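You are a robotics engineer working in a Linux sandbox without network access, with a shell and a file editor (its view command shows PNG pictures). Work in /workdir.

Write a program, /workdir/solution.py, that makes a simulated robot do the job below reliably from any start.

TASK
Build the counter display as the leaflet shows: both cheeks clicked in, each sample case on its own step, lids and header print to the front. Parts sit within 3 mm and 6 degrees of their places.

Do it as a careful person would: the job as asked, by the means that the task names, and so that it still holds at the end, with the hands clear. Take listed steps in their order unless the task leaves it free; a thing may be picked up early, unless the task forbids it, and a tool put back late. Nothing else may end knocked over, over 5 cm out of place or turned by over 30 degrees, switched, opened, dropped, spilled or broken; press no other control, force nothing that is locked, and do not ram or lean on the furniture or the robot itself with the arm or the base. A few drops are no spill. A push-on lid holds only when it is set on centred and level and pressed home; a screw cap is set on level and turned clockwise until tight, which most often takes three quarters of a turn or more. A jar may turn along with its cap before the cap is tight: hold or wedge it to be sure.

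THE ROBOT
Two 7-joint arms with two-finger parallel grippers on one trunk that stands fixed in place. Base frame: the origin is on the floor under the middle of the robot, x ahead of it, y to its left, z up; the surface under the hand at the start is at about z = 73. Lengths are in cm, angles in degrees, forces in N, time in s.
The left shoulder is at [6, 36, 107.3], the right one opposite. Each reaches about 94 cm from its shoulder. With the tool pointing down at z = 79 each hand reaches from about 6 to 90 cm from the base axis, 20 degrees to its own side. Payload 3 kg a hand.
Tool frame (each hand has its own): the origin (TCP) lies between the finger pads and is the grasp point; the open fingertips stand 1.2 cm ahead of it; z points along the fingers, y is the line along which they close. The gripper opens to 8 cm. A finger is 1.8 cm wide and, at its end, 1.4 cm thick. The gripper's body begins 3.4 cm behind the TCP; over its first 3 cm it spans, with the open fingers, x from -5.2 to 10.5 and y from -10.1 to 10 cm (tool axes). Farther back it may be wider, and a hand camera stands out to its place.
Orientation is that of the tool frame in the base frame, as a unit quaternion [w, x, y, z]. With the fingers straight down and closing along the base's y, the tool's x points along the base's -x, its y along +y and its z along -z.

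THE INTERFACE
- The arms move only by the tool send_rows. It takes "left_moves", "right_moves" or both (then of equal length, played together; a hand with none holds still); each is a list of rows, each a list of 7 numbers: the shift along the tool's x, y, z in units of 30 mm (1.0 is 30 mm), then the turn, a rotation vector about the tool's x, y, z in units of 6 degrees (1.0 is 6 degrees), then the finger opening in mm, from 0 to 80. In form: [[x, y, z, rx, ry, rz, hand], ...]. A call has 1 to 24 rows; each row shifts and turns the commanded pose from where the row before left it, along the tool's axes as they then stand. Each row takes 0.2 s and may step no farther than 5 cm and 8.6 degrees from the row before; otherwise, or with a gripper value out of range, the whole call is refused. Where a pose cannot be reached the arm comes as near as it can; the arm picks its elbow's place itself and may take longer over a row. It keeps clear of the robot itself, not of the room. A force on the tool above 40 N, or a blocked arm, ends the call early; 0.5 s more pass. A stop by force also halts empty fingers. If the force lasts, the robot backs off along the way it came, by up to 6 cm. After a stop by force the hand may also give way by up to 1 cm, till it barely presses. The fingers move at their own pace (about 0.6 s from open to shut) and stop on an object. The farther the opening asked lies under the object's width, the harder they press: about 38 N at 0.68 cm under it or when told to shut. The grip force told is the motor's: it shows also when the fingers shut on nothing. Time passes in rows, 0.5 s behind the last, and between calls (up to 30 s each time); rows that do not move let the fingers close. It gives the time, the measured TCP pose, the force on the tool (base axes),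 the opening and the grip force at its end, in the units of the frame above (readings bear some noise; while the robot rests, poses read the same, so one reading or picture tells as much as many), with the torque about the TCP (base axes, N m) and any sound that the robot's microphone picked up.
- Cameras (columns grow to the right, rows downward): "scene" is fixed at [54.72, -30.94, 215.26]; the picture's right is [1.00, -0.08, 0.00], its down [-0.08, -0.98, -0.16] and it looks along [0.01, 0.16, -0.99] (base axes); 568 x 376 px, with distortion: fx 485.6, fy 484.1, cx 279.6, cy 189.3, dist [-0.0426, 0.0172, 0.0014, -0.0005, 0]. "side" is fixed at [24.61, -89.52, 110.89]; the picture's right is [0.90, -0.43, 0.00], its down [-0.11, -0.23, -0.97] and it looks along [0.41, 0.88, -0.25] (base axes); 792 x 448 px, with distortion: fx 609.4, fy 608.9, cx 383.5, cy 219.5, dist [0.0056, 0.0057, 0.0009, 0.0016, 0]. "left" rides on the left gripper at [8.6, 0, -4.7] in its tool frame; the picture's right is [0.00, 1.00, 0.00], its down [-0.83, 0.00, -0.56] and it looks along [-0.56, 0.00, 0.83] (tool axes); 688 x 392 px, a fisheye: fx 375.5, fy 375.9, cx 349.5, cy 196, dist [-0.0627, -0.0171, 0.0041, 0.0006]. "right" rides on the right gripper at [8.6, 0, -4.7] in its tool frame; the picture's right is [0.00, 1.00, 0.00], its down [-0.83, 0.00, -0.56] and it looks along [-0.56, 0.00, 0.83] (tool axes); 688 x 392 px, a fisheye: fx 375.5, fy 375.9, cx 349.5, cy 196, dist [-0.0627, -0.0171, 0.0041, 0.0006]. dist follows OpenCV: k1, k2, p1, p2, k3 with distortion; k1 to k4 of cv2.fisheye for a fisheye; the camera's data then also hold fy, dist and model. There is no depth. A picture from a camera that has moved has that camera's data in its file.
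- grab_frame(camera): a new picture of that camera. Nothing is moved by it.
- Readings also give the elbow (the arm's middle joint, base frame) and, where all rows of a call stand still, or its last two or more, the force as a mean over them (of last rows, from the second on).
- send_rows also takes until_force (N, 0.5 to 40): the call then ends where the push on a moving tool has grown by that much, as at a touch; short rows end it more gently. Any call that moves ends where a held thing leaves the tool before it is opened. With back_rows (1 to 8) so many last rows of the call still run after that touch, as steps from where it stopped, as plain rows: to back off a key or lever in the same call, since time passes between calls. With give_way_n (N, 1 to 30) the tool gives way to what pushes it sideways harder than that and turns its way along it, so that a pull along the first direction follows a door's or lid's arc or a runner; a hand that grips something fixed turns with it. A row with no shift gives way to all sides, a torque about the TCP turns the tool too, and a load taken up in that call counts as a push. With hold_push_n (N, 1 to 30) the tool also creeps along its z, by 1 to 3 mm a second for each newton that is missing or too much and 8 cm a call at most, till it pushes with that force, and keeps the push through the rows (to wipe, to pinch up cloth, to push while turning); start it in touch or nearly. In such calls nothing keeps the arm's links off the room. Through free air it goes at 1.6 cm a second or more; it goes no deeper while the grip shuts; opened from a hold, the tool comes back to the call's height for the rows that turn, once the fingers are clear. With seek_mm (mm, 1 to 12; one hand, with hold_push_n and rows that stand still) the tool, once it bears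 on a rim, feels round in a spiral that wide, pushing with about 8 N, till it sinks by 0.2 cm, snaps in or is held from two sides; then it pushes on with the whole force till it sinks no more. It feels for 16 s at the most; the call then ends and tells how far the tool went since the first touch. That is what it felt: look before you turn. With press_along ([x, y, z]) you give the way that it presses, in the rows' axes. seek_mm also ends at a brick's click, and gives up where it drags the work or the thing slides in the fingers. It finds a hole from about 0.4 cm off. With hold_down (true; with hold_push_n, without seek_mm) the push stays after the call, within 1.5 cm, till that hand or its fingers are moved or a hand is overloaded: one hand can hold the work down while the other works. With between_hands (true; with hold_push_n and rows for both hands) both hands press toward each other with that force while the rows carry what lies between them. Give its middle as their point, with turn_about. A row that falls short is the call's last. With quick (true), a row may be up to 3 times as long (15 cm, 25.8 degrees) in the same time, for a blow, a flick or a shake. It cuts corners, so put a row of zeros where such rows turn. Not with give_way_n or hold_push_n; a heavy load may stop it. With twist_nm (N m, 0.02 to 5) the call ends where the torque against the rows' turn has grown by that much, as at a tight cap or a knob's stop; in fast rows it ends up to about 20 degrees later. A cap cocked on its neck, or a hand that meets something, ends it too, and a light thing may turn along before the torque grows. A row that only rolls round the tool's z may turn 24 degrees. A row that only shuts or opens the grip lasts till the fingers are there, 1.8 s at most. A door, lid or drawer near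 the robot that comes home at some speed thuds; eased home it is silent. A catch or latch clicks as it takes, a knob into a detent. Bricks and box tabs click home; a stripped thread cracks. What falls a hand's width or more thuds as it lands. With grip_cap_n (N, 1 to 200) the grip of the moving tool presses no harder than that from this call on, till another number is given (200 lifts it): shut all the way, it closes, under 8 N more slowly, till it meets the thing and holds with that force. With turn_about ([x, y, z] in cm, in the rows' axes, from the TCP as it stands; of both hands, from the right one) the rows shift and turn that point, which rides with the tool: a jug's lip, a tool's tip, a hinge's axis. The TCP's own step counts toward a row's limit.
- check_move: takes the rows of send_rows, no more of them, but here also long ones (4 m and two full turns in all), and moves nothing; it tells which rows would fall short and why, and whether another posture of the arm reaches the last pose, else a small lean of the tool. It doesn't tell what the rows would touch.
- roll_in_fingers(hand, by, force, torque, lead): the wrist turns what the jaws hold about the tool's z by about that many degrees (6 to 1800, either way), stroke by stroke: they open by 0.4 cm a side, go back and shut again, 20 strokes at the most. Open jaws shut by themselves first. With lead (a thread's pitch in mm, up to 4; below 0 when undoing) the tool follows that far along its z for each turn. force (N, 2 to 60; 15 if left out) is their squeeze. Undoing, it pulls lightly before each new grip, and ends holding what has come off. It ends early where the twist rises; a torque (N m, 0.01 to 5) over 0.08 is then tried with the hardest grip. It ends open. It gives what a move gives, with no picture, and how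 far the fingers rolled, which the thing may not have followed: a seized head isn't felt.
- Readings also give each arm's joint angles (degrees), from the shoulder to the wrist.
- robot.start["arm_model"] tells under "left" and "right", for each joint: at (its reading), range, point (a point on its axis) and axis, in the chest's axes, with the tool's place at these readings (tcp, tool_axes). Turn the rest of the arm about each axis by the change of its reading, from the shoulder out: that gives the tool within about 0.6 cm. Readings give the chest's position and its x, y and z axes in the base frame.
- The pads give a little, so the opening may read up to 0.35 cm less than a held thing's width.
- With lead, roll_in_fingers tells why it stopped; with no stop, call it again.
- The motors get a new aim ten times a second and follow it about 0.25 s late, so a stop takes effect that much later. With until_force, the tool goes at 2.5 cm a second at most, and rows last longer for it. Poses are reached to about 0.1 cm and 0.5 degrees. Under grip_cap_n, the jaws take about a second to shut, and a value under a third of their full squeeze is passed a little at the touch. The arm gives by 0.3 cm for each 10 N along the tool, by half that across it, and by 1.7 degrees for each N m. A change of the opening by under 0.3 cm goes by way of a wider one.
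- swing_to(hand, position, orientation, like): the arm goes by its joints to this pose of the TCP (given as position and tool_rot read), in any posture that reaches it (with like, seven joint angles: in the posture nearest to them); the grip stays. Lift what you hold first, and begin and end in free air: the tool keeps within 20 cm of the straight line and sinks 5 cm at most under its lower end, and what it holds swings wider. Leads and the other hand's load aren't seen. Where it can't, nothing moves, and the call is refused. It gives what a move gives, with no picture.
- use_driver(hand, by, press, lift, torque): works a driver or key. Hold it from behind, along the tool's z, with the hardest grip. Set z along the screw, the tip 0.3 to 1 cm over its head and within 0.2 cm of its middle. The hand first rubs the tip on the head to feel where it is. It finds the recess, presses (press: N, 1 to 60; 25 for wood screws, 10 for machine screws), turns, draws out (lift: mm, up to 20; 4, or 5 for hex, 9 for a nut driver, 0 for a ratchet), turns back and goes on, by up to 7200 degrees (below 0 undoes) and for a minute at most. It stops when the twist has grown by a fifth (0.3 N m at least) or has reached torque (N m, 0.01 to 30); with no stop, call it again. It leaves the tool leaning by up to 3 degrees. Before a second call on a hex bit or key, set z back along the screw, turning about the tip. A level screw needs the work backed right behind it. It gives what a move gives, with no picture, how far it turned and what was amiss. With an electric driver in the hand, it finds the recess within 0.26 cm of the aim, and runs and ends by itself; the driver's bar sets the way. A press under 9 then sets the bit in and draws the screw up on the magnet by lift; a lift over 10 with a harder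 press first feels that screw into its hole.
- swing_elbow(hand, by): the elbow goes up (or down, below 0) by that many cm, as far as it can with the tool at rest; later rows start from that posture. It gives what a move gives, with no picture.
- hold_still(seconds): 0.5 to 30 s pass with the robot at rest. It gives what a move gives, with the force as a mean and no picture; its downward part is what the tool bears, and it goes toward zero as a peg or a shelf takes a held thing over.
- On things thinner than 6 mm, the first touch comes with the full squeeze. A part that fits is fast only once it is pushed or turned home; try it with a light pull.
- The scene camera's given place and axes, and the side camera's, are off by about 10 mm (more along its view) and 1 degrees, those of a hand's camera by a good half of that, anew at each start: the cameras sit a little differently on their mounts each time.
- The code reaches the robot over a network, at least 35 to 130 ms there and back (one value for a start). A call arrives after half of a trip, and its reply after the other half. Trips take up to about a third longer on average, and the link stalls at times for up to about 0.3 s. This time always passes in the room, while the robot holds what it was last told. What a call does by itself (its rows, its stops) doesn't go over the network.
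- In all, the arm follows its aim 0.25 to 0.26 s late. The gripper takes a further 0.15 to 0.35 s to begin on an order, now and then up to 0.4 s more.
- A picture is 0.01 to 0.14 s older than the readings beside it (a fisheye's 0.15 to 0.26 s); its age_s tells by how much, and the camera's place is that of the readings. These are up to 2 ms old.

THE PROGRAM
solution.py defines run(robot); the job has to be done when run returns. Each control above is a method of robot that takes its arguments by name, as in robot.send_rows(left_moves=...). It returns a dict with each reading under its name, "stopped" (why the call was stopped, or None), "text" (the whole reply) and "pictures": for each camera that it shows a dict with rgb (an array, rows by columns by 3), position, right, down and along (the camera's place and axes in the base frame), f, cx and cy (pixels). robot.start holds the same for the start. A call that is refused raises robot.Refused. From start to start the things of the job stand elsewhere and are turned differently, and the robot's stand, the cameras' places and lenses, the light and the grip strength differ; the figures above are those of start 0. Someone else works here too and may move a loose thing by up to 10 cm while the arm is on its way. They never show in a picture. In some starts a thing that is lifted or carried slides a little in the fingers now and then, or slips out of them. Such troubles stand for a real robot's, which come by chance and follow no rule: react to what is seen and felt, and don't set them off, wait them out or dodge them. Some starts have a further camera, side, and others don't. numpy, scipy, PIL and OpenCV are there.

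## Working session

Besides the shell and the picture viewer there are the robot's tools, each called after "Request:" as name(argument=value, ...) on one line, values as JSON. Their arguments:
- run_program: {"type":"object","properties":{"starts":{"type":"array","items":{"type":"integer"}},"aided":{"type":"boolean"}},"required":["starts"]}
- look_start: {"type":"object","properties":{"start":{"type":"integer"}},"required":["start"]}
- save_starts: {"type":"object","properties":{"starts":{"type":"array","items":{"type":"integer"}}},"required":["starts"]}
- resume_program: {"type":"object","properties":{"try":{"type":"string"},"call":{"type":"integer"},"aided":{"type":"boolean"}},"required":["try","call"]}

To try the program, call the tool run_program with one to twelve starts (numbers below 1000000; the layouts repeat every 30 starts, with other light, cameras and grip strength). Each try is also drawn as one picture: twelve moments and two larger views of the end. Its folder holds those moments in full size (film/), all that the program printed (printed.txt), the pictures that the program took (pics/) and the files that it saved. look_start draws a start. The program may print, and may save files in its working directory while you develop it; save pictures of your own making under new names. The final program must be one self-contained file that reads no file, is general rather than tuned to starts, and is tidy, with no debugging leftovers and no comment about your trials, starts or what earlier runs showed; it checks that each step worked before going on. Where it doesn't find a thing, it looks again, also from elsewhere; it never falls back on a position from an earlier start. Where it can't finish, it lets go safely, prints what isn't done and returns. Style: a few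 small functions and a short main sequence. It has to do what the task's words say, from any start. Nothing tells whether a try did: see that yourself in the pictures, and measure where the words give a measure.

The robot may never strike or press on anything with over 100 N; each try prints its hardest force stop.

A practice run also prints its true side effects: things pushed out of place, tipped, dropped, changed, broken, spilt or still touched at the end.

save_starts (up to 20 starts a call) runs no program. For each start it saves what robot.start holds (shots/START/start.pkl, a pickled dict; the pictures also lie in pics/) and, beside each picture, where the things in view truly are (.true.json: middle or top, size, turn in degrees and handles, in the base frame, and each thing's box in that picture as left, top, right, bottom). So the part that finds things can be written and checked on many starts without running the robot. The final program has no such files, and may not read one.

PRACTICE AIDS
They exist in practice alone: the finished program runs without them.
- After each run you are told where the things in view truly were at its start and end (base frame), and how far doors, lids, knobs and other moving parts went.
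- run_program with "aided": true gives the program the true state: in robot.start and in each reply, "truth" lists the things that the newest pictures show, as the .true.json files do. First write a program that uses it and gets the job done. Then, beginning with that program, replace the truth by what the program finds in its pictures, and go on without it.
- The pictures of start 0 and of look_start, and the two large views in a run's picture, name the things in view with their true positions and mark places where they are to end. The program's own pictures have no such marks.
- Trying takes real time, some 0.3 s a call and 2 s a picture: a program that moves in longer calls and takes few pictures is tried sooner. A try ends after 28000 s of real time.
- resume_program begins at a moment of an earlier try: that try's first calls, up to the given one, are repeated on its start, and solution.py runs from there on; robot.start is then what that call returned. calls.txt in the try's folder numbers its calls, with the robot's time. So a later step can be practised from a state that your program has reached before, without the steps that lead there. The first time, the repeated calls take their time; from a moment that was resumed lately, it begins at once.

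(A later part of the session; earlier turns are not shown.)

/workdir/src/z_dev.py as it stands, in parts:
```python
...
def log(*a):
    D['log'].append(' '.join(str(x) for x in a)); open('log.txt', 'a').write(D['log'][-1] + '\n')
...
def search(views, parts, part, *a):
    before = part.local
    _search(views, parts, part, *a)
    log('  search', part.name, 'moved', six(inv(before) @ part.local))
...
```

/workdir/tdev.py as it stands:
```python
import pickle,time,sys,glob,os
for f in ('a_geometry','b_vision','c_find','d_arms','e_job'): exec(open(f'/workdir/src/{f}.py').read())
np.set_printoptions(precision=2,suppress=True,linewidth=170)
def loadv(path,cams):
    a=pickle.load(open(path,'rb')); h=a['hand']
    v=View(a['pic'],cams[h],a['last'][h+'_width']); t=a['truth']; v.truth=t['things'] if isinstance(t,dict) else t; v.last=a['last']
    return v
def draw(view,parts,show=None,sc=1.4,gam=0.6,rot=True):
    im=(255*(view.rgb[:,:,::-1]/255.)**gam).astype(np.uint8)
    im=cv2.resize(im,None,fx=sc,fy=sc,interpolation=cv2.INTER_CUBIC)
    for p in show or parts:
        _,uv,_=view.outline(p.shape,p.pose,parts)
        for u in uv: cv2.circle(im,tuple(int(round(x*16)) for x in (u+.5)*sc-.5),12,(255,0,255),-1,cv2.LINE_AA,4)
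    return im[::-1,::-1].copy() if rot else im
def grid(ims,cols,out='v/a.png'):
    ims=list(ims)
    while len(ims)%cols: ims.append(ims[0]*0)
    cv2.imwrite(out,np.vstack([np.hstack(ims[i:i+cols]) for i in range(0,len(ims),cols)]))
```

```bash
cd /workdir; cat > lv.py <<'EOF'
import sys,re
# lv.py run from to [filter-regex]
run=sys.argv[1]; a=int(sys.argv[2]); b=int(sys.argv[3]); f=sys.argv[4] if len(sys.argv)>4 else '.'
n=0
for l in open(f'runs/{run}/log.txt'):
    if l.startswith('pic '): n=int(l.split()[1]); continue
    if not a<=n<=b or re.match(r'  File|Traceback|    [a-z_]{2}|\s*[~^]',l): continue
    l=re.sub(r' +',' ',l.strip()).replace('[ ','[').replace(' ]',']').replace('. ',' ').replace('.]',']').replace('-0 ','0 ').replace('-0]','0]').replace(', ',' ').replace("{'until_force': ",'{').replace('0.','.').replace('insert/gauge','gauge')
    l=re.sub(r"'stopped in row \d+ \(\w+ hand\): ","'",l)
    if re.search(f,l): print(n,l[:230])
EOF
python lv.py 008_start22 34 47 'fit.*lip|\{|GRIP|fit gauge foot'; echo;  python lv.py 008_start0 19 30 'fit|\{|GRIP|search'
```

```text
34 fit pick lip [34] moved [.03 -.04 0 0 .08 0] err [.03 -.14 0 -.18 0] sup [.82]
34 l pick 6 {4} [66.68 35.24 77.19] e [-.05 -.12 -.01 -.24 .41 .01] F [-.4 .6 .6] [.01 -.05 .0] w 2.19 t 214.5
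36 fit gauge foot [35 36] moved [.01 -.05 0 0 0 -.03] err [.05 -.02 0 .04 0] sup [.93 .88]
36 fit gauge foot [35 36] moved [0 0 0 0 0 0] err [.05 -.02 0 .04 0] sup [.93 .88]
36 fit gauge lip [35 36] moved [.02 .05 -.06 .99 .08 -.06] err [.02 -.11 .03 -.06 0] sup [.67 .77]
36 l insert 21 {4} [52.74 8.06 83.77] e [-.04 -.1 5.34 -.2 .26 .02] F [-.1 .0 -.4] [.04 .01 .01] w .24 t 237.1 ['touch']
38 fit gauge foot [37 38] moved [0 0 0 0 0 0] err [.05 -.03 0 .04 0] sup [.93 .88]
38 fit gauge foot [37 38] moved [0 0 0 0 0 -.01] err [.05 -.03 0 .03 0] sup [.93 .88]
38 fit gauge lip [37 38] moved [0 -.05 -.07 .07 .06 0] err [.05 -.13 .05 -.22 0] sup [.66 .74]
38 l insert 21 {4} [52.67 7.91 78.98] e [-.07 -.15 .54 -.13 .11 -.33] F [-.6 -.2 .5] [-.06 -.04 -.01] w .24 t 25.7 ['touch']
40 fit check_place lip [39 40] moved [-.04 -.03 .06 .21 .05 -.02] err [-.03 -.15 .06 -.1 0] sup [.64 .87]
40 GRIP lip left [0 2.5 3] lean 0 cpu .1
41 fit pick lip [41] moved [.04 -.05 0 0 .01 .11] err [.04 -.13 0 -.07 0] sup [.83]
41 l pick 6 {4} [62.17 35.18 77.23] e [.03 -.19 .03 -.16 .32 -.1] F [.2 -.1 -.1] [-.02 .0 .01] w 2.16 t 265.5
43 fit gauge foot [42 43] moved [.01 .01 0 0 0 .01] err [.02 -.01 0 -.07 0] sup [.92 .94]
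43 fit gauge foot [42 43] moved [0 0 0 0 0 0] err [.02 -.01 0 -.07 0] sup [.92 .94]
43 fit gauge lip [42 43] moved [.02 0 -.07 .88 .04 -.12] err [0 -.1 .01 -.28 0] sup [.65 .75]
43 l insert 21 {4} [56.68 7.87 83.77] e [-.02 -.16 3.42 -.28 -.13 .02] F [-.6 -.5 -.3] [-.01 -.01 -.04] w .23 t 282.7 ['touch']
45 fit gauge foot [44 45] moved [.01 .01 0 0 0 -.02] err [.02 .01 0 -.09 0] sup [.91 .93]
45 fit gauge foot [44 45] moved [0 0 0 0 0 0] err [.02 .01 0 -.09 0] sup [.91 .93]
45 fit gauge lip [44 45] moved [0 -.09 -.13 .11 .03 -.03] err [-.01 -.14 -.01 -.31 0] sup [.7 .77]
45 l insert 21 {4} [56.7 7.9 85.58] e [.01 -.16 5.06 -.33 .06 -.01] F [-.2 -.5 1.0] [-.01 .02 .03] w .23 t 293.7 ['touch']
47 fit gauge foot [46 47] moved [.01 0 0 0 0 .01] err [.04 0 0 -.08 0] sup [.92 .93]
47 fit gauge foot [46 47] moved [0 0 0 0 0 0] err [.04 0 0 -.08 0] sup [.92 .93]
47 fit gauge lip [46 47] moved [0 -.01 -.09 .05 .01 -.02] err [.03 -.13 .03 -.33 0] sup [.74 .73]
47 l insert 21 {4} [56.69 7.88 85.5] e [.02 -.17 5.01 -.17 -.05 -.12] F [-1.0 -2.7 -1.9] [-.08 .02 -.04] w .23 t 304.2 ['touch']

19 fit pick left cheek [19] moved [-.05 -.02 0 0 .24 -.34] err [-.01 .02 .02 -.2 0] sup [.62]
19 l pick 6 {4} [66.54 5.1 83.41] e [.05 .02 -.01 -.13 -.06 .29] F [1.0 .3 1.0] [.01 .02 .02] w 2.96 t 112.6
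21 fit gauge foot [20 21] moved [-.03 .02 0 0 0 .01] err [-.05 .12 0 .11 0] sup [.94 .47]
21 search left cheek moved [0 -.1 .1 0 0 0]
21 fit gauge foot [20 21] moved [.01 0 0 0 0 -.04] err [-.04 .12 0 .07 0] sup [.95 .45]
21 fit gauge left cheek [20 21] moved [-.01 .12 -.13 .2 .09 .01] err [.04 .01 0 .21 0] sup [.78 .81]
21 l insert 7 {4} [67.44 -2.39 84.16] e [.06 -.04 .68 -.23 -.31 .1] F [.3 -.1 -.8] [.01 .03 .03] w .79 t 128.5 ['touch']
21 l insert 10 {18} [67.49 -2.41 84.05] e [.11 -.06 1.29 -.11 -.19 .12] F [.8 -.1 .3] [.04 -.03 .12] w .79 t 131.1 ['heard: snap' 'touch']
23 fit check_place foot [22 23] moved [-.09 .07 0 0 0 -.08] err [-.03 .09 0 0 0] sup [.95 .61]
23 fit check_place left cheek [22 23] moved [-.15 -.06 -.04 .01 .05 -.05] err [.03 .04 -.04 -.05 0] sup [.79 .57]
23 GRIP right cheek right [0 .3 9.2] lean 15 cpu .0
24 fit pick right cheek [24] moved [.04 -.02 0 0 .01 .14] err [-.02 .19 .01 .15 0] sup [.77]
24 r pick 6 {4} [66.59 -23.84 83.47] e [.11 -.05 .07 .21 -.29 -.01] F [.3 -.4 -.4] [.02 -.01 -.02] w 2.97 t 148.1
26 fit gauge foot [25 26] moved [-.01 .18 0 0 0 .15] err [-.03 .06 0 .15 0] sup [.92 .8]
26 search right cheek moved [0 .54 -1.4 1 0 0]
26 fit gauge foot [25 26] moved [0 .05 0 0 0 -.04] err [-.04 .12 0 .11 0] sup [.93 .87]
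26 fit gauge right cheek [25 26] moved [0 -.08 -.01 .71 .05 0] err [.05 .18 .89 .19 3] sup [.51 .27]
26 r insert 7 {4} [67.53 -16.1 87.43] e [.15 -.02 2.67 .17 -.39 .34] F [.1 1.6 -.3] [.05 -.14 .06] w .76 t 163.2 ['touch']
28 fit gauge foot [27 28] moved [.03 .07 0 0 0 -.77] err [-.1 -.61 0 .34 0] sup [.65 .7]
28 search right cheek moved [0 .51 -.89 3 0 0]
28 fit gauge foot [27 28] moved [0 -.02 0 0 0 -.14] err [-.1 -.63 0 .2 0] sup [.67 .71]
28 fit gauge right cheek [27 28] moved [0 -.12 .01 -1.54 -.02 -.01] err [.07 .15 -.06 .15 2] sup [.62 .31]
28 r insert 7 {4} [67.63 -16.06 87.41] e [.16 -.01 1.59 .31 .05 .02] F [1.2 -.3 -.7] [-.01 .03 -.07] w .76 t 173.4 ['touch']
30 fit gauge foot [29 30] moved [.01 .03 0 0 0 -.01] err [-.09 -.6 0 .19 0] sup [.68 .73]
30 search right cheek moved [0 .2 -.1 0 0 0]
30 fit gauge foot [29 30] moved [0 0 0 0 0 -.02] err [-.09 -.6 0 .17 0] sup [.68 .73]
30 fit gauge right cheek [29 30] moved [.01 -.07 .08 .28 .01 -.03] err [-.05 .13 -.08 .29 1] sup [.79 .29]
30 r insert 7 {4} [67.7 -16.09 87.43] e [.15 -.05 1.58 .38 -.06 -.25] F [1.0 -.3 -2.0] [-.04 -.06 -.03] w .76 t 183.0 ['touch']
```

```bash
cd /workdir; for s in 14 23 1 28; do echo == $s; python lv.py 008_start$s 19 200 'fit gauge [^f]|search|insert.*\{' | sed 's/F \[.*w /w /; s/fit gauge //; s/sup.*//' | awk '/search/{s=$0; sub(/.*moved/,"",s); next} /insert/{x=$0; sub(/.* e /,"",x); sub(/ t [0-9.]*/,"",x); print "      ",$5,x; next} {y=$0; sub(/moved.*err/,"err",y); print y, "S",s}' | cut -c1-150; done
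```

```text
== 14
21 left cheek [20 21] err [.09 .02 .01 .2 0]  S  [0 -.1 0 0 0 0]
       {4} [-.04 .03 1.61 -.1 .05 .23] w .77 ['touch']
23 left cheek [22 23] err [.25 .01 .13 .22 0]  S  [0 -.24 .1 -1 0 0]
       {4} [-.04 .05 1.85 -.03 -.08 -.04] w .77 ['touch']
25 left cheek [24 25] err [-.06 -.02 .02 .48 0]  S  [0 .3 -.2 0 0 0]
       {4} [.01 .02 .54 -.25 -.1 .03] w .77 ['touch']
       {18} [.01 -.01 1.34 -.11 -.44 -.18] w .77 ['heard: snap' 'touch']
30 right cheek [29 30] err [.36 -.02 .15 .38 0]  S  [0 -.3 .1 0 0 0]
       {4} [.07 .11 1.74 -.18 -.28 -.28] w .78 ['touch']
32 right cheek [31 32] err [.04 -.02 -.1 -.19 0]  S  [0 .54 -.3 1 0 0]
       {4} [.11 .22 1.39 .22 -.35 -.5] w .78 ['touch']
34 right cheek [33 34] err [.06 -.1 -.14 -.05 1]  S  [0 -.38 .2 -2 0 0]
       {4} [.04 .14 .32 -.02 .13 -.4] w .78 ['heard: snap' 'touch']
       {18} [.08 .18 1.4 -.02 .13 -.4] w .78 ['touch']
== 23
21 left cheek [20 21] err [.3 .05 .16 -.01 0]  S  [0 -.24 .2 -1 0 0]
       {4} [.05 -.07 1.69 .13 .12 -.01] w .78 ['touch']
23 left cheek [22 23] err [.05 .02 0 -.13 0]  S  [0 .2 -.1 0 0 0]
       {4} [.11 -.09 .6 -.04 -.15 -.17] w .78 ['touch']
       {18} [.12 -.09 1.27 .05 -.13 -.04] w .78 ['heard: snap' 'touch']
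28 right cheek [27 28] err [.06 -.04 .02 -.26 0]  S  [0 0 -.1 0 0 0]
       {4} [-.02 .13 1.62 -.24 -.05 -.03] w .77 ['touch']
30 right cheek [29 30] err [.36 -.05 .1 -.18 0]  S  [0 -.3 .1 0 0 0]
       {4} [.02 .1 1.63 .16 .21 .07] w .77 ['touch']
32 right cheek [31 32] err [-.12 -.06 -.07 -.1 1]  S  [0 .6 -.4 0 0 0]
       {4} [-.09 .09 .49 .14 -.11 .36] w .77 ['touch']
       {18} [-.15 .18 1.3 -.09 -.57 .33] w .77 ['heard: snap' 'touch']
38 lip [37 38] err [-.04 .03 .01 -.02 0]  S  [0 .1 0 0 0 0]
       {4} [.13 -.1 .44 -.18 -.42 .05] w .26 ['touch']
43 lip [42 43] err [.04 0 -.01 -.11 0]  S  [0 .2 .1 0 0 0]
       {4} [.11 -.12 .57 .08 -.07 .39] w .28 ['touch']
48 lip [47 48] err [.01 .05 -.01 .13 0]  S  [0 .1 .1 0 0 0]
       {4} [.06 .02 .52 -.03 .09 .38] w .24 ['touch']
53 lip [52 53] err [.02 .14 -.05 0 0]  S  [0 .17 .1 -1 0 0]
       {4} [.07 .07 2.8 -.17 -.34 .16] w .26 ['touch']
55 lip [54 55] err [-.01 .15 -.11 -.04 1]  S  [0 -.1 0 0 0 0]
       {4} [.06 .1 4.87 .08 -.47 .45] w .26 ['touch']
57 lip [56 57] err [-.04 .14 -.08 -.07 1]  S  [0 -.1 -.1 0 0 0]
       {4} [0 .01 .46 -.01 -.1 .37] w .26 ['touch']
== 1
21 left cheek [20 21] err [.09 .04 -.05 .1 0]  S  [0 .3 -.2 0 0 0]
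       {4} [.1 .05 1.58 -.31 .3 -.18] w .79 ['touch']
23 left cheek [22 23] err [.15 0 -.02 .26 1]  S  [0 .24 -.1 1 0 0]
       {4} [.11 -.06 .52 .01 -.22 -.12] w .79 ['touch']
       {18} [.13 -.02 1.27 -.01 -.22 0] w .79 ['heard: snap' 'touch']
28 right cheek [27 28] err [.29 -.03 .19 .12 0]  S  [0 -.44 .1 -1 0 0]
       {4} [-.06 -.17 1.76 .22 -.02 -.09] w .81 ['touch']
30 right cheek [29 30] err [.1 0 .01 .1 0]  S  [0 .4 -.2 0 0 0]
       {4} [-.1 -.12 .59 .01 -.12 -.07] w .81 ['touch']
       {18} [-.05 -.14 1.31 .02 -.01 -.19] w .81 ['heard: snap' 'touch']
36 lip [35 36] err [-.02 .01 .09 -.14 0]  S  [0 -.23 .2 -1 0 0]
       {4} [.12 .04 .5 -.13 .08 .18] w .27 ['touch']
41 lip [40 41] err [.01 -.03 .05 -.09 0]  S  [0 -.2 .2 0 0 0]
       {4} [.1 .19 5.14 .17 -.14 .34] w .27 ['touch']
43 lip [42 43] err [.06 -.07 .04 -.58 0]  S  [0 .1 .1 0 0 0]
       {4} [.04 .27 .63 -.17 .09 .12] w .27 ['touch']
48 lip [47 48] err [.01 -.12 .12 .16 0]  S  [0 -.17 .1 1 0 0]
       {4} [.08 .3 .47 .12 -.28 .13] w .26 ['touch']
53 lip [52 53] err [.01 .03 .09 .05 0]  S  [0 -.07 .1 1 0 0]
       {4} [.1 .22 3.46 -.25 -.04 .18] w .27 ['touch']
55 lip [54 55] err [.02 .08 .08 .02 0]  S  [0 .03 0 1 0 0]
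       {4} [.02 .29 3.29 .05 -.15 -.06] w .27 ['touch']
57 lip [56 57] err [-.02 -.06 .06 -.08 0]  S  [0 -.1 0 0 0 0]
       {4} [.04 .26 3.49 .03 -.25 -.22] w .27 ['touch']
== 28
21 left cheek [20 21] err [0 .02 -.02 -.04 0]  S  [0 .04 0 1 0 0]
       {4} [.04 -.07 .61 -.44 -.34 -.31] w .79 ['touch']
       {18} [.08 -.1 1.28 -.13 .11 -.04] w .79 ['heard: snap' 'touch']
26 right cheek [25 26] err [.08 -.02 .01 .17 0]  S  [0 -.04 0 -1 0 0]
       {4} [-.05 -.07 .56 -.05 -.22 -.13] w .78 ['touch']
       {18} [0 -.06 1.31 -.16 -.1 -.15] w .78 ['heard: snap' 'touch']
32 lip [31 32] err [-.05 -.06 .11 -.23 0]  S  [0 -.2 .2 0 0 0]
       {4} [-.06 .05 .55 -.22 .19 .21] w .28 ['touch']
37 lip [36 37] err [-.05 -.06 .08 .32 0]  S  [0 .13 .2 1 0 0]
       {4} [-.12 .04 .58 -.05 -.27 .23] w .25 ['touch']
42 lip [41 42] err [.01 .01 -.02 .36 0]  S  [0 .13 0 1 0 0]
       {4} [-.04 .07 4.94 -.07 -.25 -.18] w .27 ['touch']
44 lip [43 44] err [-.02 -.01 -.02 -.27 0]  S  [0 0 0 0 0 0]
       {4} [-.08 .04 .5 -.38 .17 .2] w .22 ['touch']
49 lip [48 49] err [-.04 0 .01 -.23 0]  S  [0 .03 .1 1 0 0]
       {4} [-.03 .15 .5 .03 .04 .28] w .25 ['touch']
54 lip [53 54] err [.02 0 .13 -.34 0]  S  [0 -.03 .1 2 0 0]
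       {4} [.03 .08 .6 -.19 -.16 .22] w .23 ['touch']
60 black case [59 60] err [.03 .12 .06 -.24 1]  S  [0 .47 .4 1 0 0]
       {4} [-.06 -.23 .23 .05 -.21 -.01] w 2.46 ['touch']
66 red case [65 66] err [.01 .14 .21 .35 0]  S  [0 .4 0 0 0 0]
       {4} [.02 -.34 .63 0 .15 -.04] w 2.43 ['touch']
72 yellow case [71 72] err [-.01 .08 .16 -.61 0]  S  [0 .27 .2 1 0 0]
       {4} [-.04 -.35 .76 -.23 -.04 .1] w 2.43 ['touch']
78 green case [77 78] err [.01 .42 .08 -.62 1]  S  [0 .9 -.1 0 0 0]
       {4} [0 -.39 .65 .04 -.16 -.24] w 2.42 ['touch']
84 blue case [83 84] err [.02 .21 .14 .19 0]  S  [0 .6 .1 0 0 0]
       {4} [0 -.44 .76 -.05 -.29 -.17] w 2.47 ['touch']
```

```bash
cd /workdir; python show.py 008_start0 2 1.4 25 26 008_start22:42p 008_start22:43p 008_start22:42 008_start22:43; python lv.py 008_start0 24 24
```

```text
24 fit pick right cheek [24] moved [.04 -.02 0 0 .01 .14] err [-.02 .19 .01 .15 0] sup [.77]
24 r pick 1 [66.61 -23.81 86.4] e [.13 -.02 0 .23 -.29 -.12] F [-.7 .9 .1] [-.01 .02 -.06] w 2.97 t 146.3
24 r pick 6 {4} [66.59 -23.84 83.47] e [.11 -.05 .07 .21 -.29 -.01] F [.3 -.4 -.4] [.02 -.01 -.02] w 2.97 t 148.1
24 r pick 4 [66.59 -23.88 83.47] e [.11 -.09 .07 -.01 -.29 -.04] F [.2 -2.5 .9] [-.13 .04 .0] w .8 t 15.0
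24 r insert 1 [66.54 -23.91 86.73] e [.06 -.12 .13 -.01 -.06 -.04] F [-1.3 -.2 2.4] [-.05 .05 .0] w .78 t 151.0
24 r insert 2 [67.47 -17.98 86.66] e [.1 -.27 .06 -.45 .05 -.06] F [-.9 -2.8 -2.2] [-.25 .11 -.01] w .78 t 151.9
24 l gauge 13 [52.28 -5.03 97.05] e [.05 -.04 -.1 .34 .04 .05] F [.0 .3 .2] [-.01 .0 .02] w 7.99 t 155.3
```

View /workdir/v/a.png

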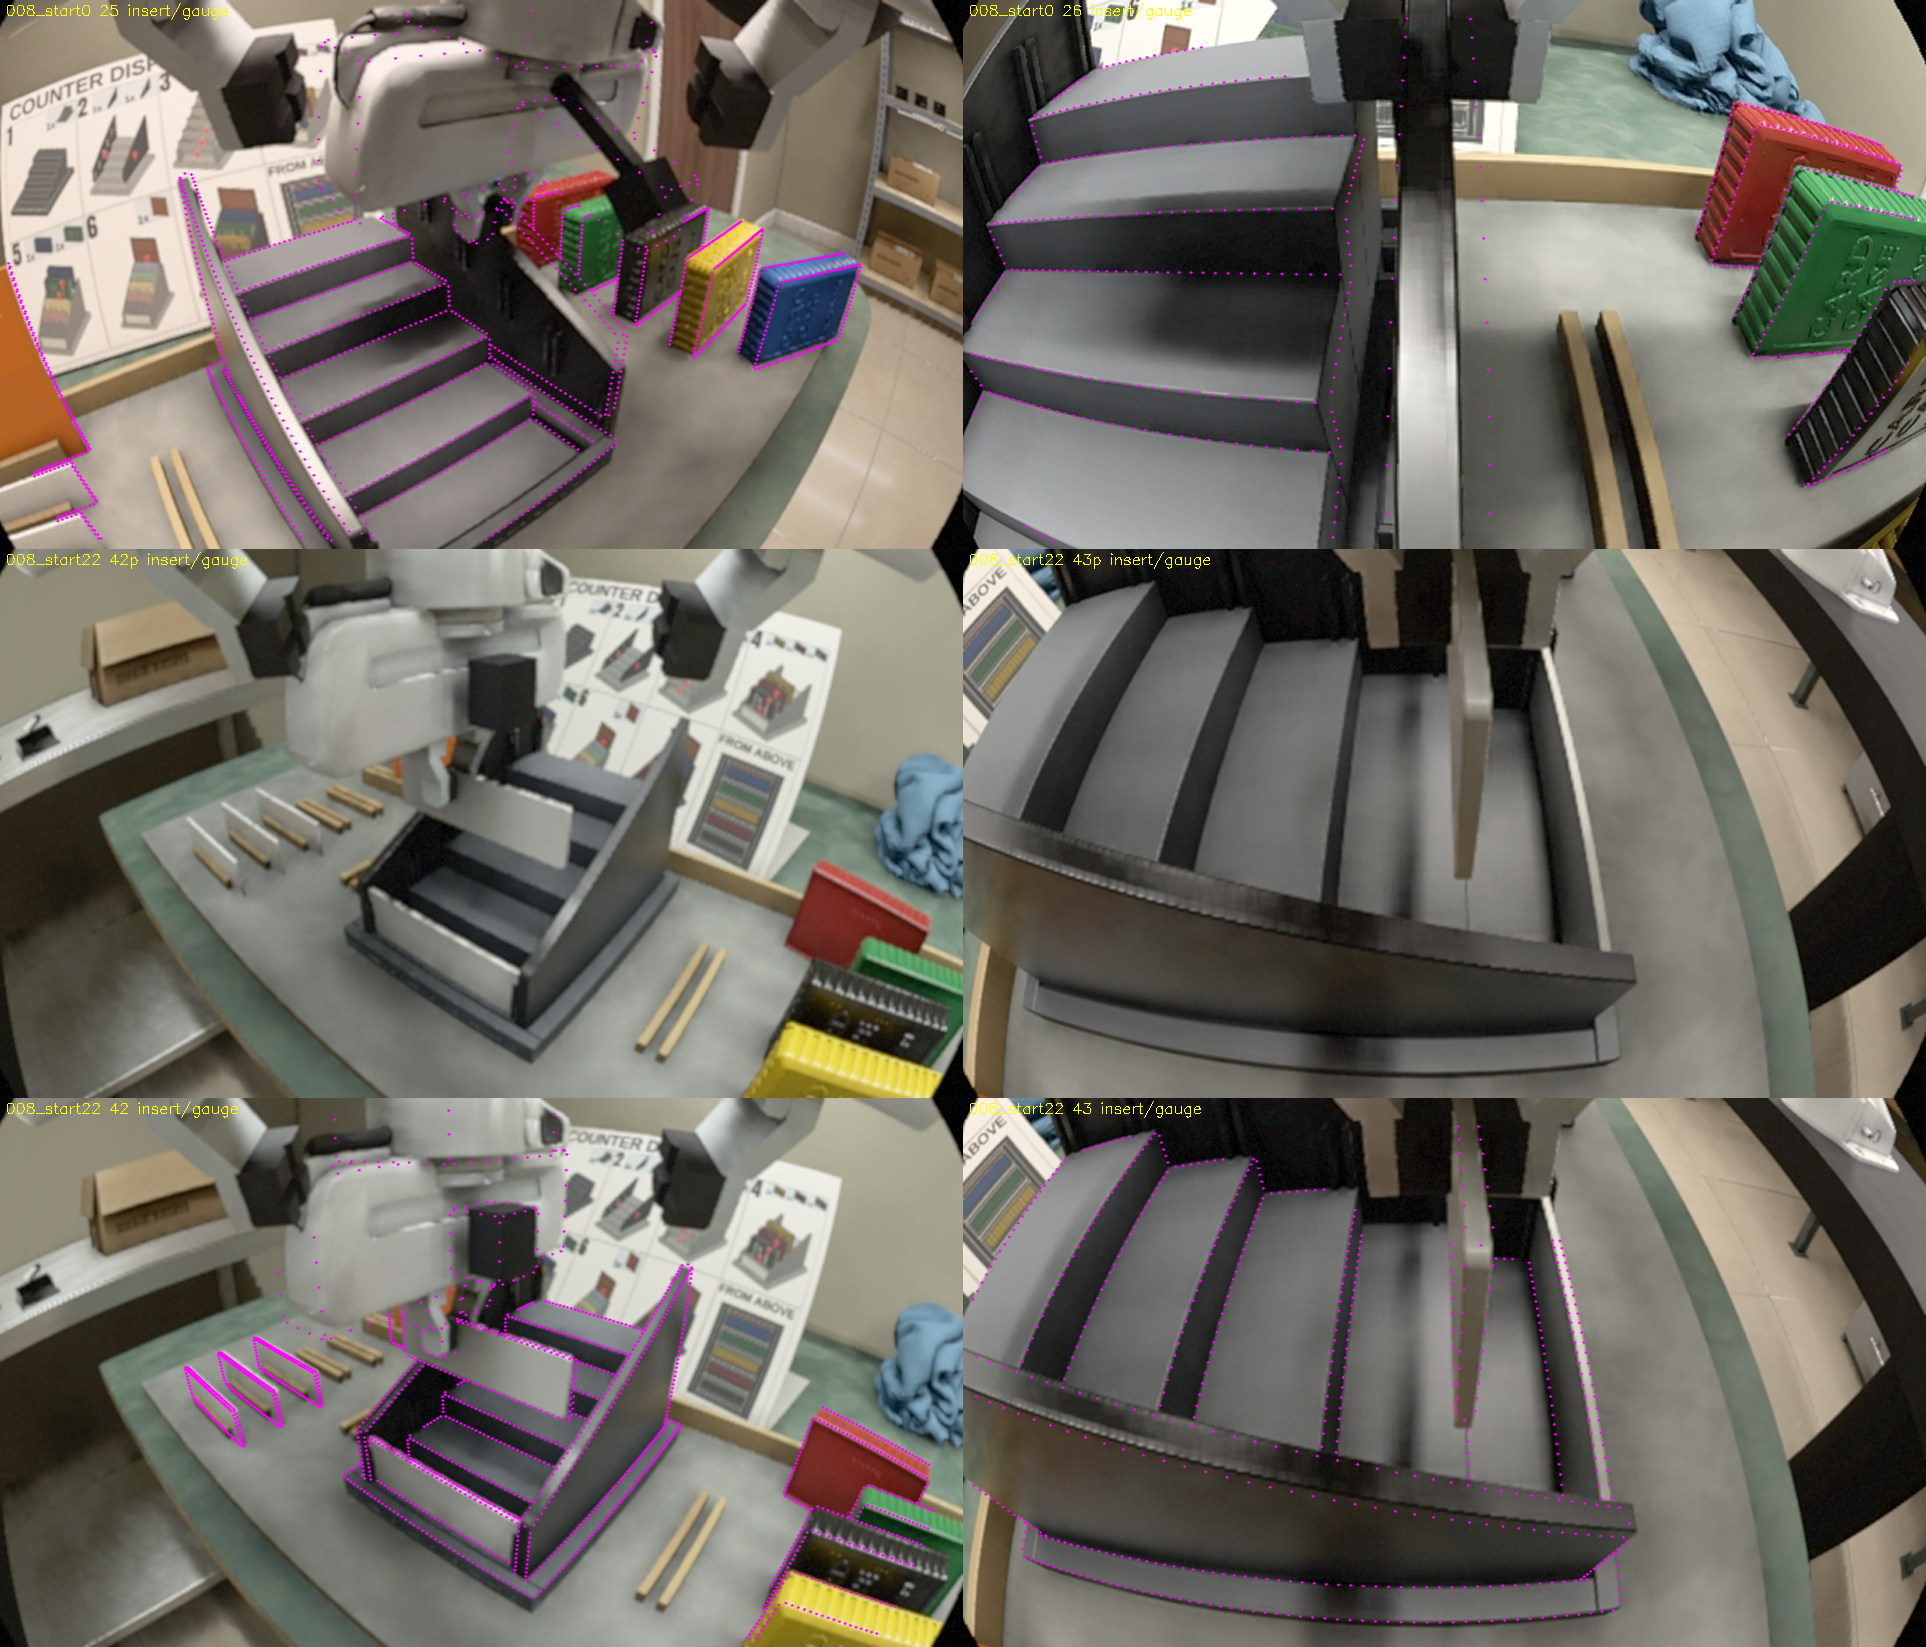

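```bash
cd /workdir && wc -l src/*.py && cat src/a_geometry.py src/b_vision.py
```

```text
  198 src/a_geometry.py
  190 src/b_vision.py
   72 src/c_find.py
  135 src/d_arms.py
  258 src/e_job.py
   72 src/z_dev.py
  925 total
"""Builds the counter display: two cheeks, five lips, five sample cases, the header card.

Lengths are in cm, angles in degrees, poses are 4x4 matrices.  Every part has its origin in the
middle of its bottom face, z up and x through its thickness; the foot's x points to the back of the
display.  Parts are found by fitting their outlines to the pictures of the hand cameras.  One hand
carries a part, and the other hand's camera checks how it lies in the fingers before it goes in.
"""
import functools
import itertools
import math

import cv2
import numpy as np
from numpy.linalg import inv, norm
from scipy.optimize import least_squares
from scipy.spatial.transform import Rotation


BOARD = 74.2               # height of the kit board on the table
PARK = (45, 42, 110)       # where the left hand is out of the way; the right one opposite


class Trouble(Exception):
    """A step did not work."""


# ---------------------------------------------------------------- poses

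def pose(xyz=(0, 0, 0), rot=(0, 0, 0)):
    T = np.eye(4)
    T[:3, :3] = Rotation.from_rotvec(rot, degrees=True).as_matrix()
    T[:3, 3] = xyz
    return T


def six(T):
    """Shift and rotation vector of a pose."""
    return np.r_[T[:3, 3], Rotation.from_matrix(T[:3, :3]).as_rotvec(degrees=True)]


def apply(T, points):
    return np.asarray(points) @ T[:3, :3].T + T[:3, 3]


def up(T, height):
    return pose((0, 0, height)) @ T


def turn(yaw):
    return pose(rot=(0, 0, yaw))


def heading(T):
    return math.degrees(math.atan2(-T[0, 1], T[1, 1]))


def upright(T):
    return pose(T[:3, 3], (0, 0, heading(T)))


def tool(xyz, yaw=0, lean=0):
    """A hand pointing down, its camera facing yaw, its wrist leaning to the camera's side."""
    return pose(xyz, (0, 0, yaw)) @ pose(rot=(0, 180 - lean, 0))


def steps(A, B, length, angle=7.5):
    """Poses from A (left out) to B; the heading turns without passing 180 degrees."""
    yaw = heading(B) - heading(A)
    rest = six(inv(A) @ turn(-yaw) @ B)[3:]
    shift = B[:3, 3] - A[:3, 3]
    count = max(1, math.ceil(norm(shift) / length), math.ceil((abs(yaw) + norm(rest)) / angle))
    return [pose(A[:3, 3] + shift * s, (0, 0, yaw * s)) @ pose(-A[:3, 3]) @ A @ pose(rot=rest * s)
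            for s in np.arange(1, count + 1) / count]


# ---------------------------------------------------------------- shapes

def prism(profile, x0, x1):
    """Bounding planes of a convex, counter-clockwise (y, z) profile drawn out along x."""
    a = np.array(profile, float)
    side = np.roll(a, -1, 0) - a
    ny, nz = (np.c_[side[:, 1], -side[:, 0]] / norm(side, axis=1)[:, None]).T
    return np.vstack([np.c_[0 * ny, ny, nz, ny * a[:, 0] + nz * a[:, 1]],
                      [1, 0, 0, max(x0, x1)], [-1, 0, 0, -min(x0, x1)]])


def rims(profile, x0, x1):
    """The edges of such a prism."""
    edges = []
    for a, b in zip(profile, profile[1:] + profile[:1]):
        edges += [((x0, *a), (x1, *a))] + [((x, *a), (x, *b)) for x in (x0, x1)]
    return edges


def rectangle(y0, y1, z0, z1):
    return [(min(y0, y1), z0), (max(y0, y1), z0), (max(y0, y1), z1), (min(y0, y1), z1)]


def box(x0, x1, *rest):
    return prism(rectangle(*rest), x0, x1)


class Shape:
    """Convex solids, and points with directions along the edges that show in pictures."""

    def __init__(self, solids, edges, gap=0.4):
        self.solids = np.array(solids)
        points, ways = [], []
        for a, b in np.array(edges, float):
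            length = norm(b - a)
            marks = np.linspace(0.3, length - 0.3, int((length - 0.6) / gap) + 2) if length > 0.9 else [length / 2]
            points += [a + (b - a) * m / length for m in marks]
            ways += [(b - a) / length] * len(marks)
        self.points, self.ways = np.array(points), np.array(ways)
        low, high = self.points.min(0), self.points.max(0)
        self.middle, self.size = (low + high) / 2, high - low


def boxes(*sizes, gap=0.4, shortest=0.0):
    edges = [edge for size in sizes for edge in rims(rectangle(*size[2:]), *size[:2])]
    return Shape([box(*size) for size in sizes], [edge for edge in edges if math.dist(*edge) > shortest], gap)


def cheek_shape(side):
    """A cheek, its y toward the front of the display; the lips' rails are on its inner face."""
    rails = [box(-side * 0.4, -side * 0.8, y - 0.5, y + 0.5, 6.3 - y / 2, 9.3 - y / 2) for y in range(10, -10, -4)]
    rails.append(box(-side * 0.4, -side * 0.8, -10.5, -9.5, 9.3, 14.8))
    profile = [(-10.63, 0), (10.63, 0), (10.63, 5.57), (-10.63, 15.8)]
    return Shape([prism(profile, -0.4, 0.4), *rails], rims(profile, -0.4, 0.4))


def foot_shape():
    xs, zs = (-10.6, -6.6, -2.6, 1.4, 5.4, 10.6), (1.8, 3.8, 5.8, 7.8, 9.8)
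    solids = [box(-11.6, 11.6, -8.8, 8.8, 0, 0.6)] + [box(x, 10.6, -6.55, 6.55, 0, z) for x, z in zip(xs, zs)]
    edges = [((x, -6.55, z), (x, 6.55, z)) for i, z in enumerate(zs) for x in xs[i:i + 2]][1:]
    for s in (1, -1):
        solids += [box(-11.6, 11.6, s * 7.65, s * 8.8, 0, 1.8), box(s * 10.78, s * 11.6, -8.8, 8.8, 0, 1.8)]
        edges += [((s * 11.58, -8.8, 1.8), (s * 11.58, 8.8, 1.8)), ((-11.6, s * 8.8, 1.8), (11.6, s * 8.8, 1.8)),
                  ((-10.78, s * 7.65, 1.8), (10.78, s * 7.65, 1.8))]
        edges += [((xs[i], s * 6.55, z), (xs[i + 1], s * 6.55, z)) for i, z in enumerate(zs)]
        edges += [((x, s * 6.55, z - 2), (x, s * 6.55, z)) for x, z in zip(xs[1:], zs[1:])]
    return Shape(solids, edges)


@functools.lru_cache(None)
def hand_shape(width):
    """Body, rear block, camera, wrist and fingers in the tool frame."""
    fingers = [size for w, s in ((width / 2, 1), (-width / 2, -1))
               for size in ((-0.9, 0.9, w, w + s * 1.45, -1.1, 1.2), (-1.1, 1.1, w, w + s * 2.6, -3.4, -1.1))]
    return boxes((-1.9, 1.9, -10.2, 10.2, -10.8, -3.4), (-5.2, -1.9, -1.7, 1.7, -8, -4.4),
                 (1.9, 10.8, -1.5, 1.5, -8, -4.9), (-4.4, 4.4, -4.4, 4.4, -26, -10.8), *fingers, gap=1.2)


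FOOT = foot_shape()
LIP = boxes((-0.15, 0.15, -6.55, 6.55, 0, 3.8))
CASE = boxes((-1.15, 1.15, -6.15, 6.15, 0.1, 7.9), shortest=3)
HEADER = boxes((-0.15, 0.15, -6.55, 6.55, 0, 15.2))


class Part:
    """A thing with a pose of its own, or one given relative to the hand or part that holds it."""

    def __init__(self, name, shape, local=None):
        self.name, self.shape, self.local = name, shape, local
        self.base = self.camera = None

    @property
    def pose(self):
        return self.local if self.base is None else self.base.pose @ self.local

    def put(self, T, base=None):
        self.base, self.local = base, T if base is None else inv(base.pose) @ T


def hidden(eye, points, solids):
    """Which points lie behind one of the solids, seen from the eye."""
    way = eye - points
    start = points + way * (0.06 / norm(way, axis=1))[:, None]
    room = solids[:, :, 3:] - 0.002 - solids[:, :, :3] @ start.T
    rate = solids[:, :, :3] @ way.T
    t = room / np.where(abs(rate) < 1e-9, 1e-9, rate)
    return (np.where(rate <= -1e-9, t, 0).max(1).clip(0) < np.where(rate > -1e-9, t, 1).min(1).clip(None, 1)).any(0)


def outside(points, solids):
    """About how far each point lies outside the solids; below 0 inside."""
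    return (solids[:, :, :3] @ points.T - solids[:, :, 3:]).max(1).min(0)


def clearance(shape, T, parts):
    """About how near a shape at that pose comes to the parts."""
    nearest = 5.0
    for part in parts:
        M, other = inv(part.pose) @ T, part.shape
        if norm(apply(M, shape.middle) - other.middle) < (norm(shape.size) + norm(other.size)) / 2 + nearest:
            nearest = min(nearest, outside(apply(M, shape.points), other.solids).min(),
                          outside(apply(inv(M), other.points), shape.solids).min())
    return nearest


# ---------------------------------------------------------------- pictures

MOUNT = pose((8.6, 0, -4.7), (0, -34.2, 0)) @ pose(rot=(0, 0, 90))     # hand camera in the tool frame


class Camera:
    """How a hand camera really sits, relative to the place that it reports."""

    def __init__(self):
        self.local = np.eye(4)


class View:
    """A picture of a hand camera."""

    def __init__(self, picture, camera, width):
        self.lens, self.camera = picture, camera
        self.rgb = picture["rgb"].astype(np.float32)
        axes = np.array([picture["right"], picture["down"], picture["along"]]).T
        self.reported = pose(picture["position"], Rotation.from_matrix(axes).as_rotvec(degrees=True))
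        self.tool = self.reported @ inv(MOUNT)
        self.fingers = np.array([box(-x, x, s * (width / 2 - 0.15), s * (width / 2 + y), z0, z1) for s in (1, -1)
                                 for x, y, z0, z1 in ((1.2, 1.7, -1.3, 1.5), (1.4, 2.9, -5, -0.5))])

    @property
    def pose(self):
        return self.reported @ self.camera.local

    def pixels(self, points):
        """Pixel places of points given in the camera's frame."""
        lens, k = self.lens, self.lens["dist"]
        r = np.hypot(points[..., 0], points[..., 1]) + 1e-9
        a = np.minimum(np.arctan2(r, points[..., 2]), 1.5)
        a2 = a * a
        scale = a * (1 + a2 * (k[0] + a2 * (k[1] + a2 * (k[2] + a2 * k[3])))) / r
        return np.stack([lens["f"] * points[..., 0] * scale + lens["cx"],
                         lens["fy"] * points[..., 1] * scale + lens["cy"]], -1)

    def project(self, points):
        return self.pixels(apply(inv(self.pose), points))

    def shows(self, uv):
        height, width = self.rgb.shape[:2]
        u, v = uv[..., 0], uv[..., 1]
        return ((u > 5) & (u < width - 6) & (v > 5) & (v < height - 6)
                & (np.hypot(u - self.lens["cx"], v - self.lens["cy"]) < 0.92 * self.lens["f"]))

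    def sees(self, points, parts):
        """Which of these points are in the picture and not behind the fingers or the parts."""
        seen = self.shows(self.project(points))
        for T, solids in [(self.tool, self.fingers)] + [(p.pose, p.shape.solids) for p in parts if p.camera is not self.camera]:
            back = inv(T)
            seen[seen] = ~hidden(apply(back, self.pose[:3, 3]), apply(back, points[seen]), solids)
        return seen

    def outline(self, shape, T, parts):
        """The visible edge points of a shape: own coordinates, pixels, normals in the picture."""
        seen = self.sees(apply(T, shape.points), parts)
        points, ways = shape.points[seen], shape.ways[seen]
        uv = self.project(apply(T, points))
        run = self.project(apply(T, points + 0.02 * ways)) - uv
        length = norm(run, axis=1)
        keep = length > 0.04
        return points[keep], uv[keep], run[keep, ::-1] * (-1, 1) / length[keep, None]


def sample(image, uv):
    grid = uv.reshape(len(uv), -1, 2).astype(np.float32)
    values = cv2.remap(image, grid[..., 0], grid[..., 1], cv2.INTER_CUBIC, borderMode=cv2.BORDER_REPLICATE)
    return values.reshape(uv.shape[:-1] + image.shape[2:])


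def edge_profiles(view, uv, normals, reach):
    """Edge strength across each outline point, and the offsets at which it is taken."""
    across = np.arange(-reach - 1.5, reach + 1.6, 0.5)
    along = normals[:, ::-1] * (1, -1)
    grid = (uv[:, None, None] + across[:, None, None] * normals[:, None, None]
            + np.arange(-3, 4)[:, None] * along[:, None, None])
    colour = sample(view.rgb, grid).mean(2)
    return norm(colour[:, 4:] - colour[:, :-4], axis=2) / 12 ** 0.5, across[2:-2]


def nearest_edges(view, uv, normals, reach):
    """For each outline point the offset of the likeliest edge, and a weight (0 for none)."""
    strength, offsets = edge_profiles(view, uv, normals, reach)
    a, b, c, offsets = strength[:, :-2], strength[:, 1:-1], strength[:, 2:], offsets[1:-1]
    score = np.where((b >= a) & (b > c) & (b > 1.5), np.minimum(b, 12) ** 0.5 * np.exp(-(offsets / reach) ** 2), 0)
    best = np.arange(len(uv)), score.argmax(1)
    a, b, c = a[best], b[best], c[best]
    found = score[best] > 0
    return (found * (offsets[best[1]] + 0.25 * (a - c) / np.minimum(a - 2 * b + c, -1e-6)),
            found * np.minimum(b / 6, 1))


def match_edges(views, parts, free, reach):
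    """Pairs the outline points of the parts that depend on a free pose with edges in the views."""
    matches = []
    for view, part in itertools.product(views, parts):
        if part in free or part.base in free:
            points, uv, normals = view.outline(part.shape, part.pose, parts)
            if len(points):
                offsets, weights = nearest_edges(view, uv, normals, reach)
                matches.append((view, part, points, uv + offsets[:, None] * normals, normals, weights))
    return matches


def fit(views, parts, free, reaches=(6, 4, 2.5, 2)):
    """Moves the free parts and cameras, each with six sigmas of its own, onto the pictures' edges."""
    columns = {thing: slice(6 * i, 6 * i + 6) for i, thing in enumerate(free)}
    first = {thing: thing.local for thing in free}
    prior = np.concatenate([np.array(sigmas, float) for sigmas in free.values()]) ** -2.0
    change = np.zeros(len(prior))

    def slopes(points, gradient):
        return np.c_[gradient, np.radians(np.cross(points, gradient))]

    for reach in reaches:
        matches = match_edges(views, parts, free, reach)
        for _ in range(4):
            normal, pull = np.diag(prior), prior * change
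            for view, part, points, targets, normals, weights in matches:
                M = inv(view.pose) @ part.pose
                seen = apply(M, points)
                across = ((view.pixels(seen + np.eye(4, 3)[:, None] * 1e-3) - targets) * normals).sum(2)
                miss, gradient = across[3], (across[:3] - across[3]).T / 1e-3
                J = np.zeros((len(points), len(prior)))
                if view.camera in free:
                    J[:, columns[view.camera]] = -slopes(seen, gradient)
                if part in free:
                    J[:, columns[part]] = slopes(points, gradient @ M[:3, :3])
                if part.base in free:
                    J[:, columns[part.base]] = slopes(apply(part.local, points), gradient @ (M @ inv(part.local))[:3, :3])
                weighted = J.T * weights / (1 + (4 * miss / reach) ** 2) / 4
                normal += weighted @ J
                pull += weighted @ miss
            change -= np.linalg.solve(normal, pull)
            for thing, column in columns.items():
                thing.local = first[thing] @ pose(change[column][:3], change[column][3:])


def support(views, parts, part):
    """The share of a part's visible outline that lies on edges in the pictures."""
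    hits = [np.zeros(10)]
    for view in views:
        _, uv, normals = view.outline(part.shape, part.pose, parts)
        if len(uv):
            offsets, weights = nearest_edges(view, uv, normals, 2)
            hits.append((abs(offsets) < 1.3) * np.minimum(2 * weights, 1))
    return float(np.concatenate(hits).mean())


def edge_maps(view, slack):
    """For eight directions, how clear an edge lies within slack pixels of each pixel."""
    smooth = cv2.GaussianBlur(np.sqrt(view.rgb + 5), (0, 0), 1)
    gx, gy = (cv2.Sobel(smooth, cv2.CV_32F, *d) / 8 for d in ((1, 0), (0, 1)))
    maps = []
    for angle in np.arange(8) * np.pi / 8:
        c, s = math.cos(angle), math.sin(angle)
        edge = (norm(gx * c + gy * s, axis=2) - 1.5 * norm(gx * s - gy * c, axis=2)).clip(0, 0.3) / 0.3
        edge = cv2.GaussianBlur(cv2.dilate(edge, np.ones((slack, slack))), (0, 0), 0.3 * slack + 0.5)
        maps.append(edge - 0.7 * cv2.blur(edge, (8 * slack + 9,) * 2))
    return np.array(maps)


def search(views, parts, part, spans, steps, slack):
    """Puts a part at that pose on a grid around its present one whose outline is best seen."""
    axes = [np.arange(-(span // step), span // step + 1) * step if span else [0] for span, step in zip(spans, steps)]
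    shifts = np.array(list(itertools.product(*axes[:3])), float)
    turns = [pose(part.shape.middle, rot) @ pose(-part.shape.middle) for rot in itertools.product(*axes[3:])]
    scores = np.zeros((len(turns), len(shifts)))
    for view in views:
        maps = edge_maps(view, slack)
        seen = np.flatnonzero(~hidden(apply(inv(part.pose), view.pose[:3, 3]), part.shape.points, part.shape.solids)
                              & view.sees(apply(part.pose, part.shape.points), parts))
        if len(seen) == 0:
            continue
        seen = seen[::len(seen) // 120 + 1]
        M = inv(view.pose) @ part.pose
        for score, T in zip(scores, turns):
            points = apply(M @ T, part.shape.points[seen])
            run = view.pixels(apply(M @ T, part.shape.points[seen] + 0.02 * part.shape.ways[seen])) - view.pixels(points)
            direction = np.rint(np.arctan2(run[:, 0], -run[:, 1]) * 8 / np.pi).astype(int) % 8
            uv = view.pixels((points + (shifts @ M[:3, :3].T)[:, None]).astype(np.float32))
            shown = view.shows(uv)
            u, v = np.moveaxis(np.rint(uv * shown[..., None]).astype(int), -1, 0)
            score += (maps[direction, v, u] * shown).sum(1)
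    best_turn, best_shift = np.unravel_index(scores.argmax(), scores.shape)
    part.local = part.local @ pose(shifts[best_shift]) @ turns[best_turn]
```

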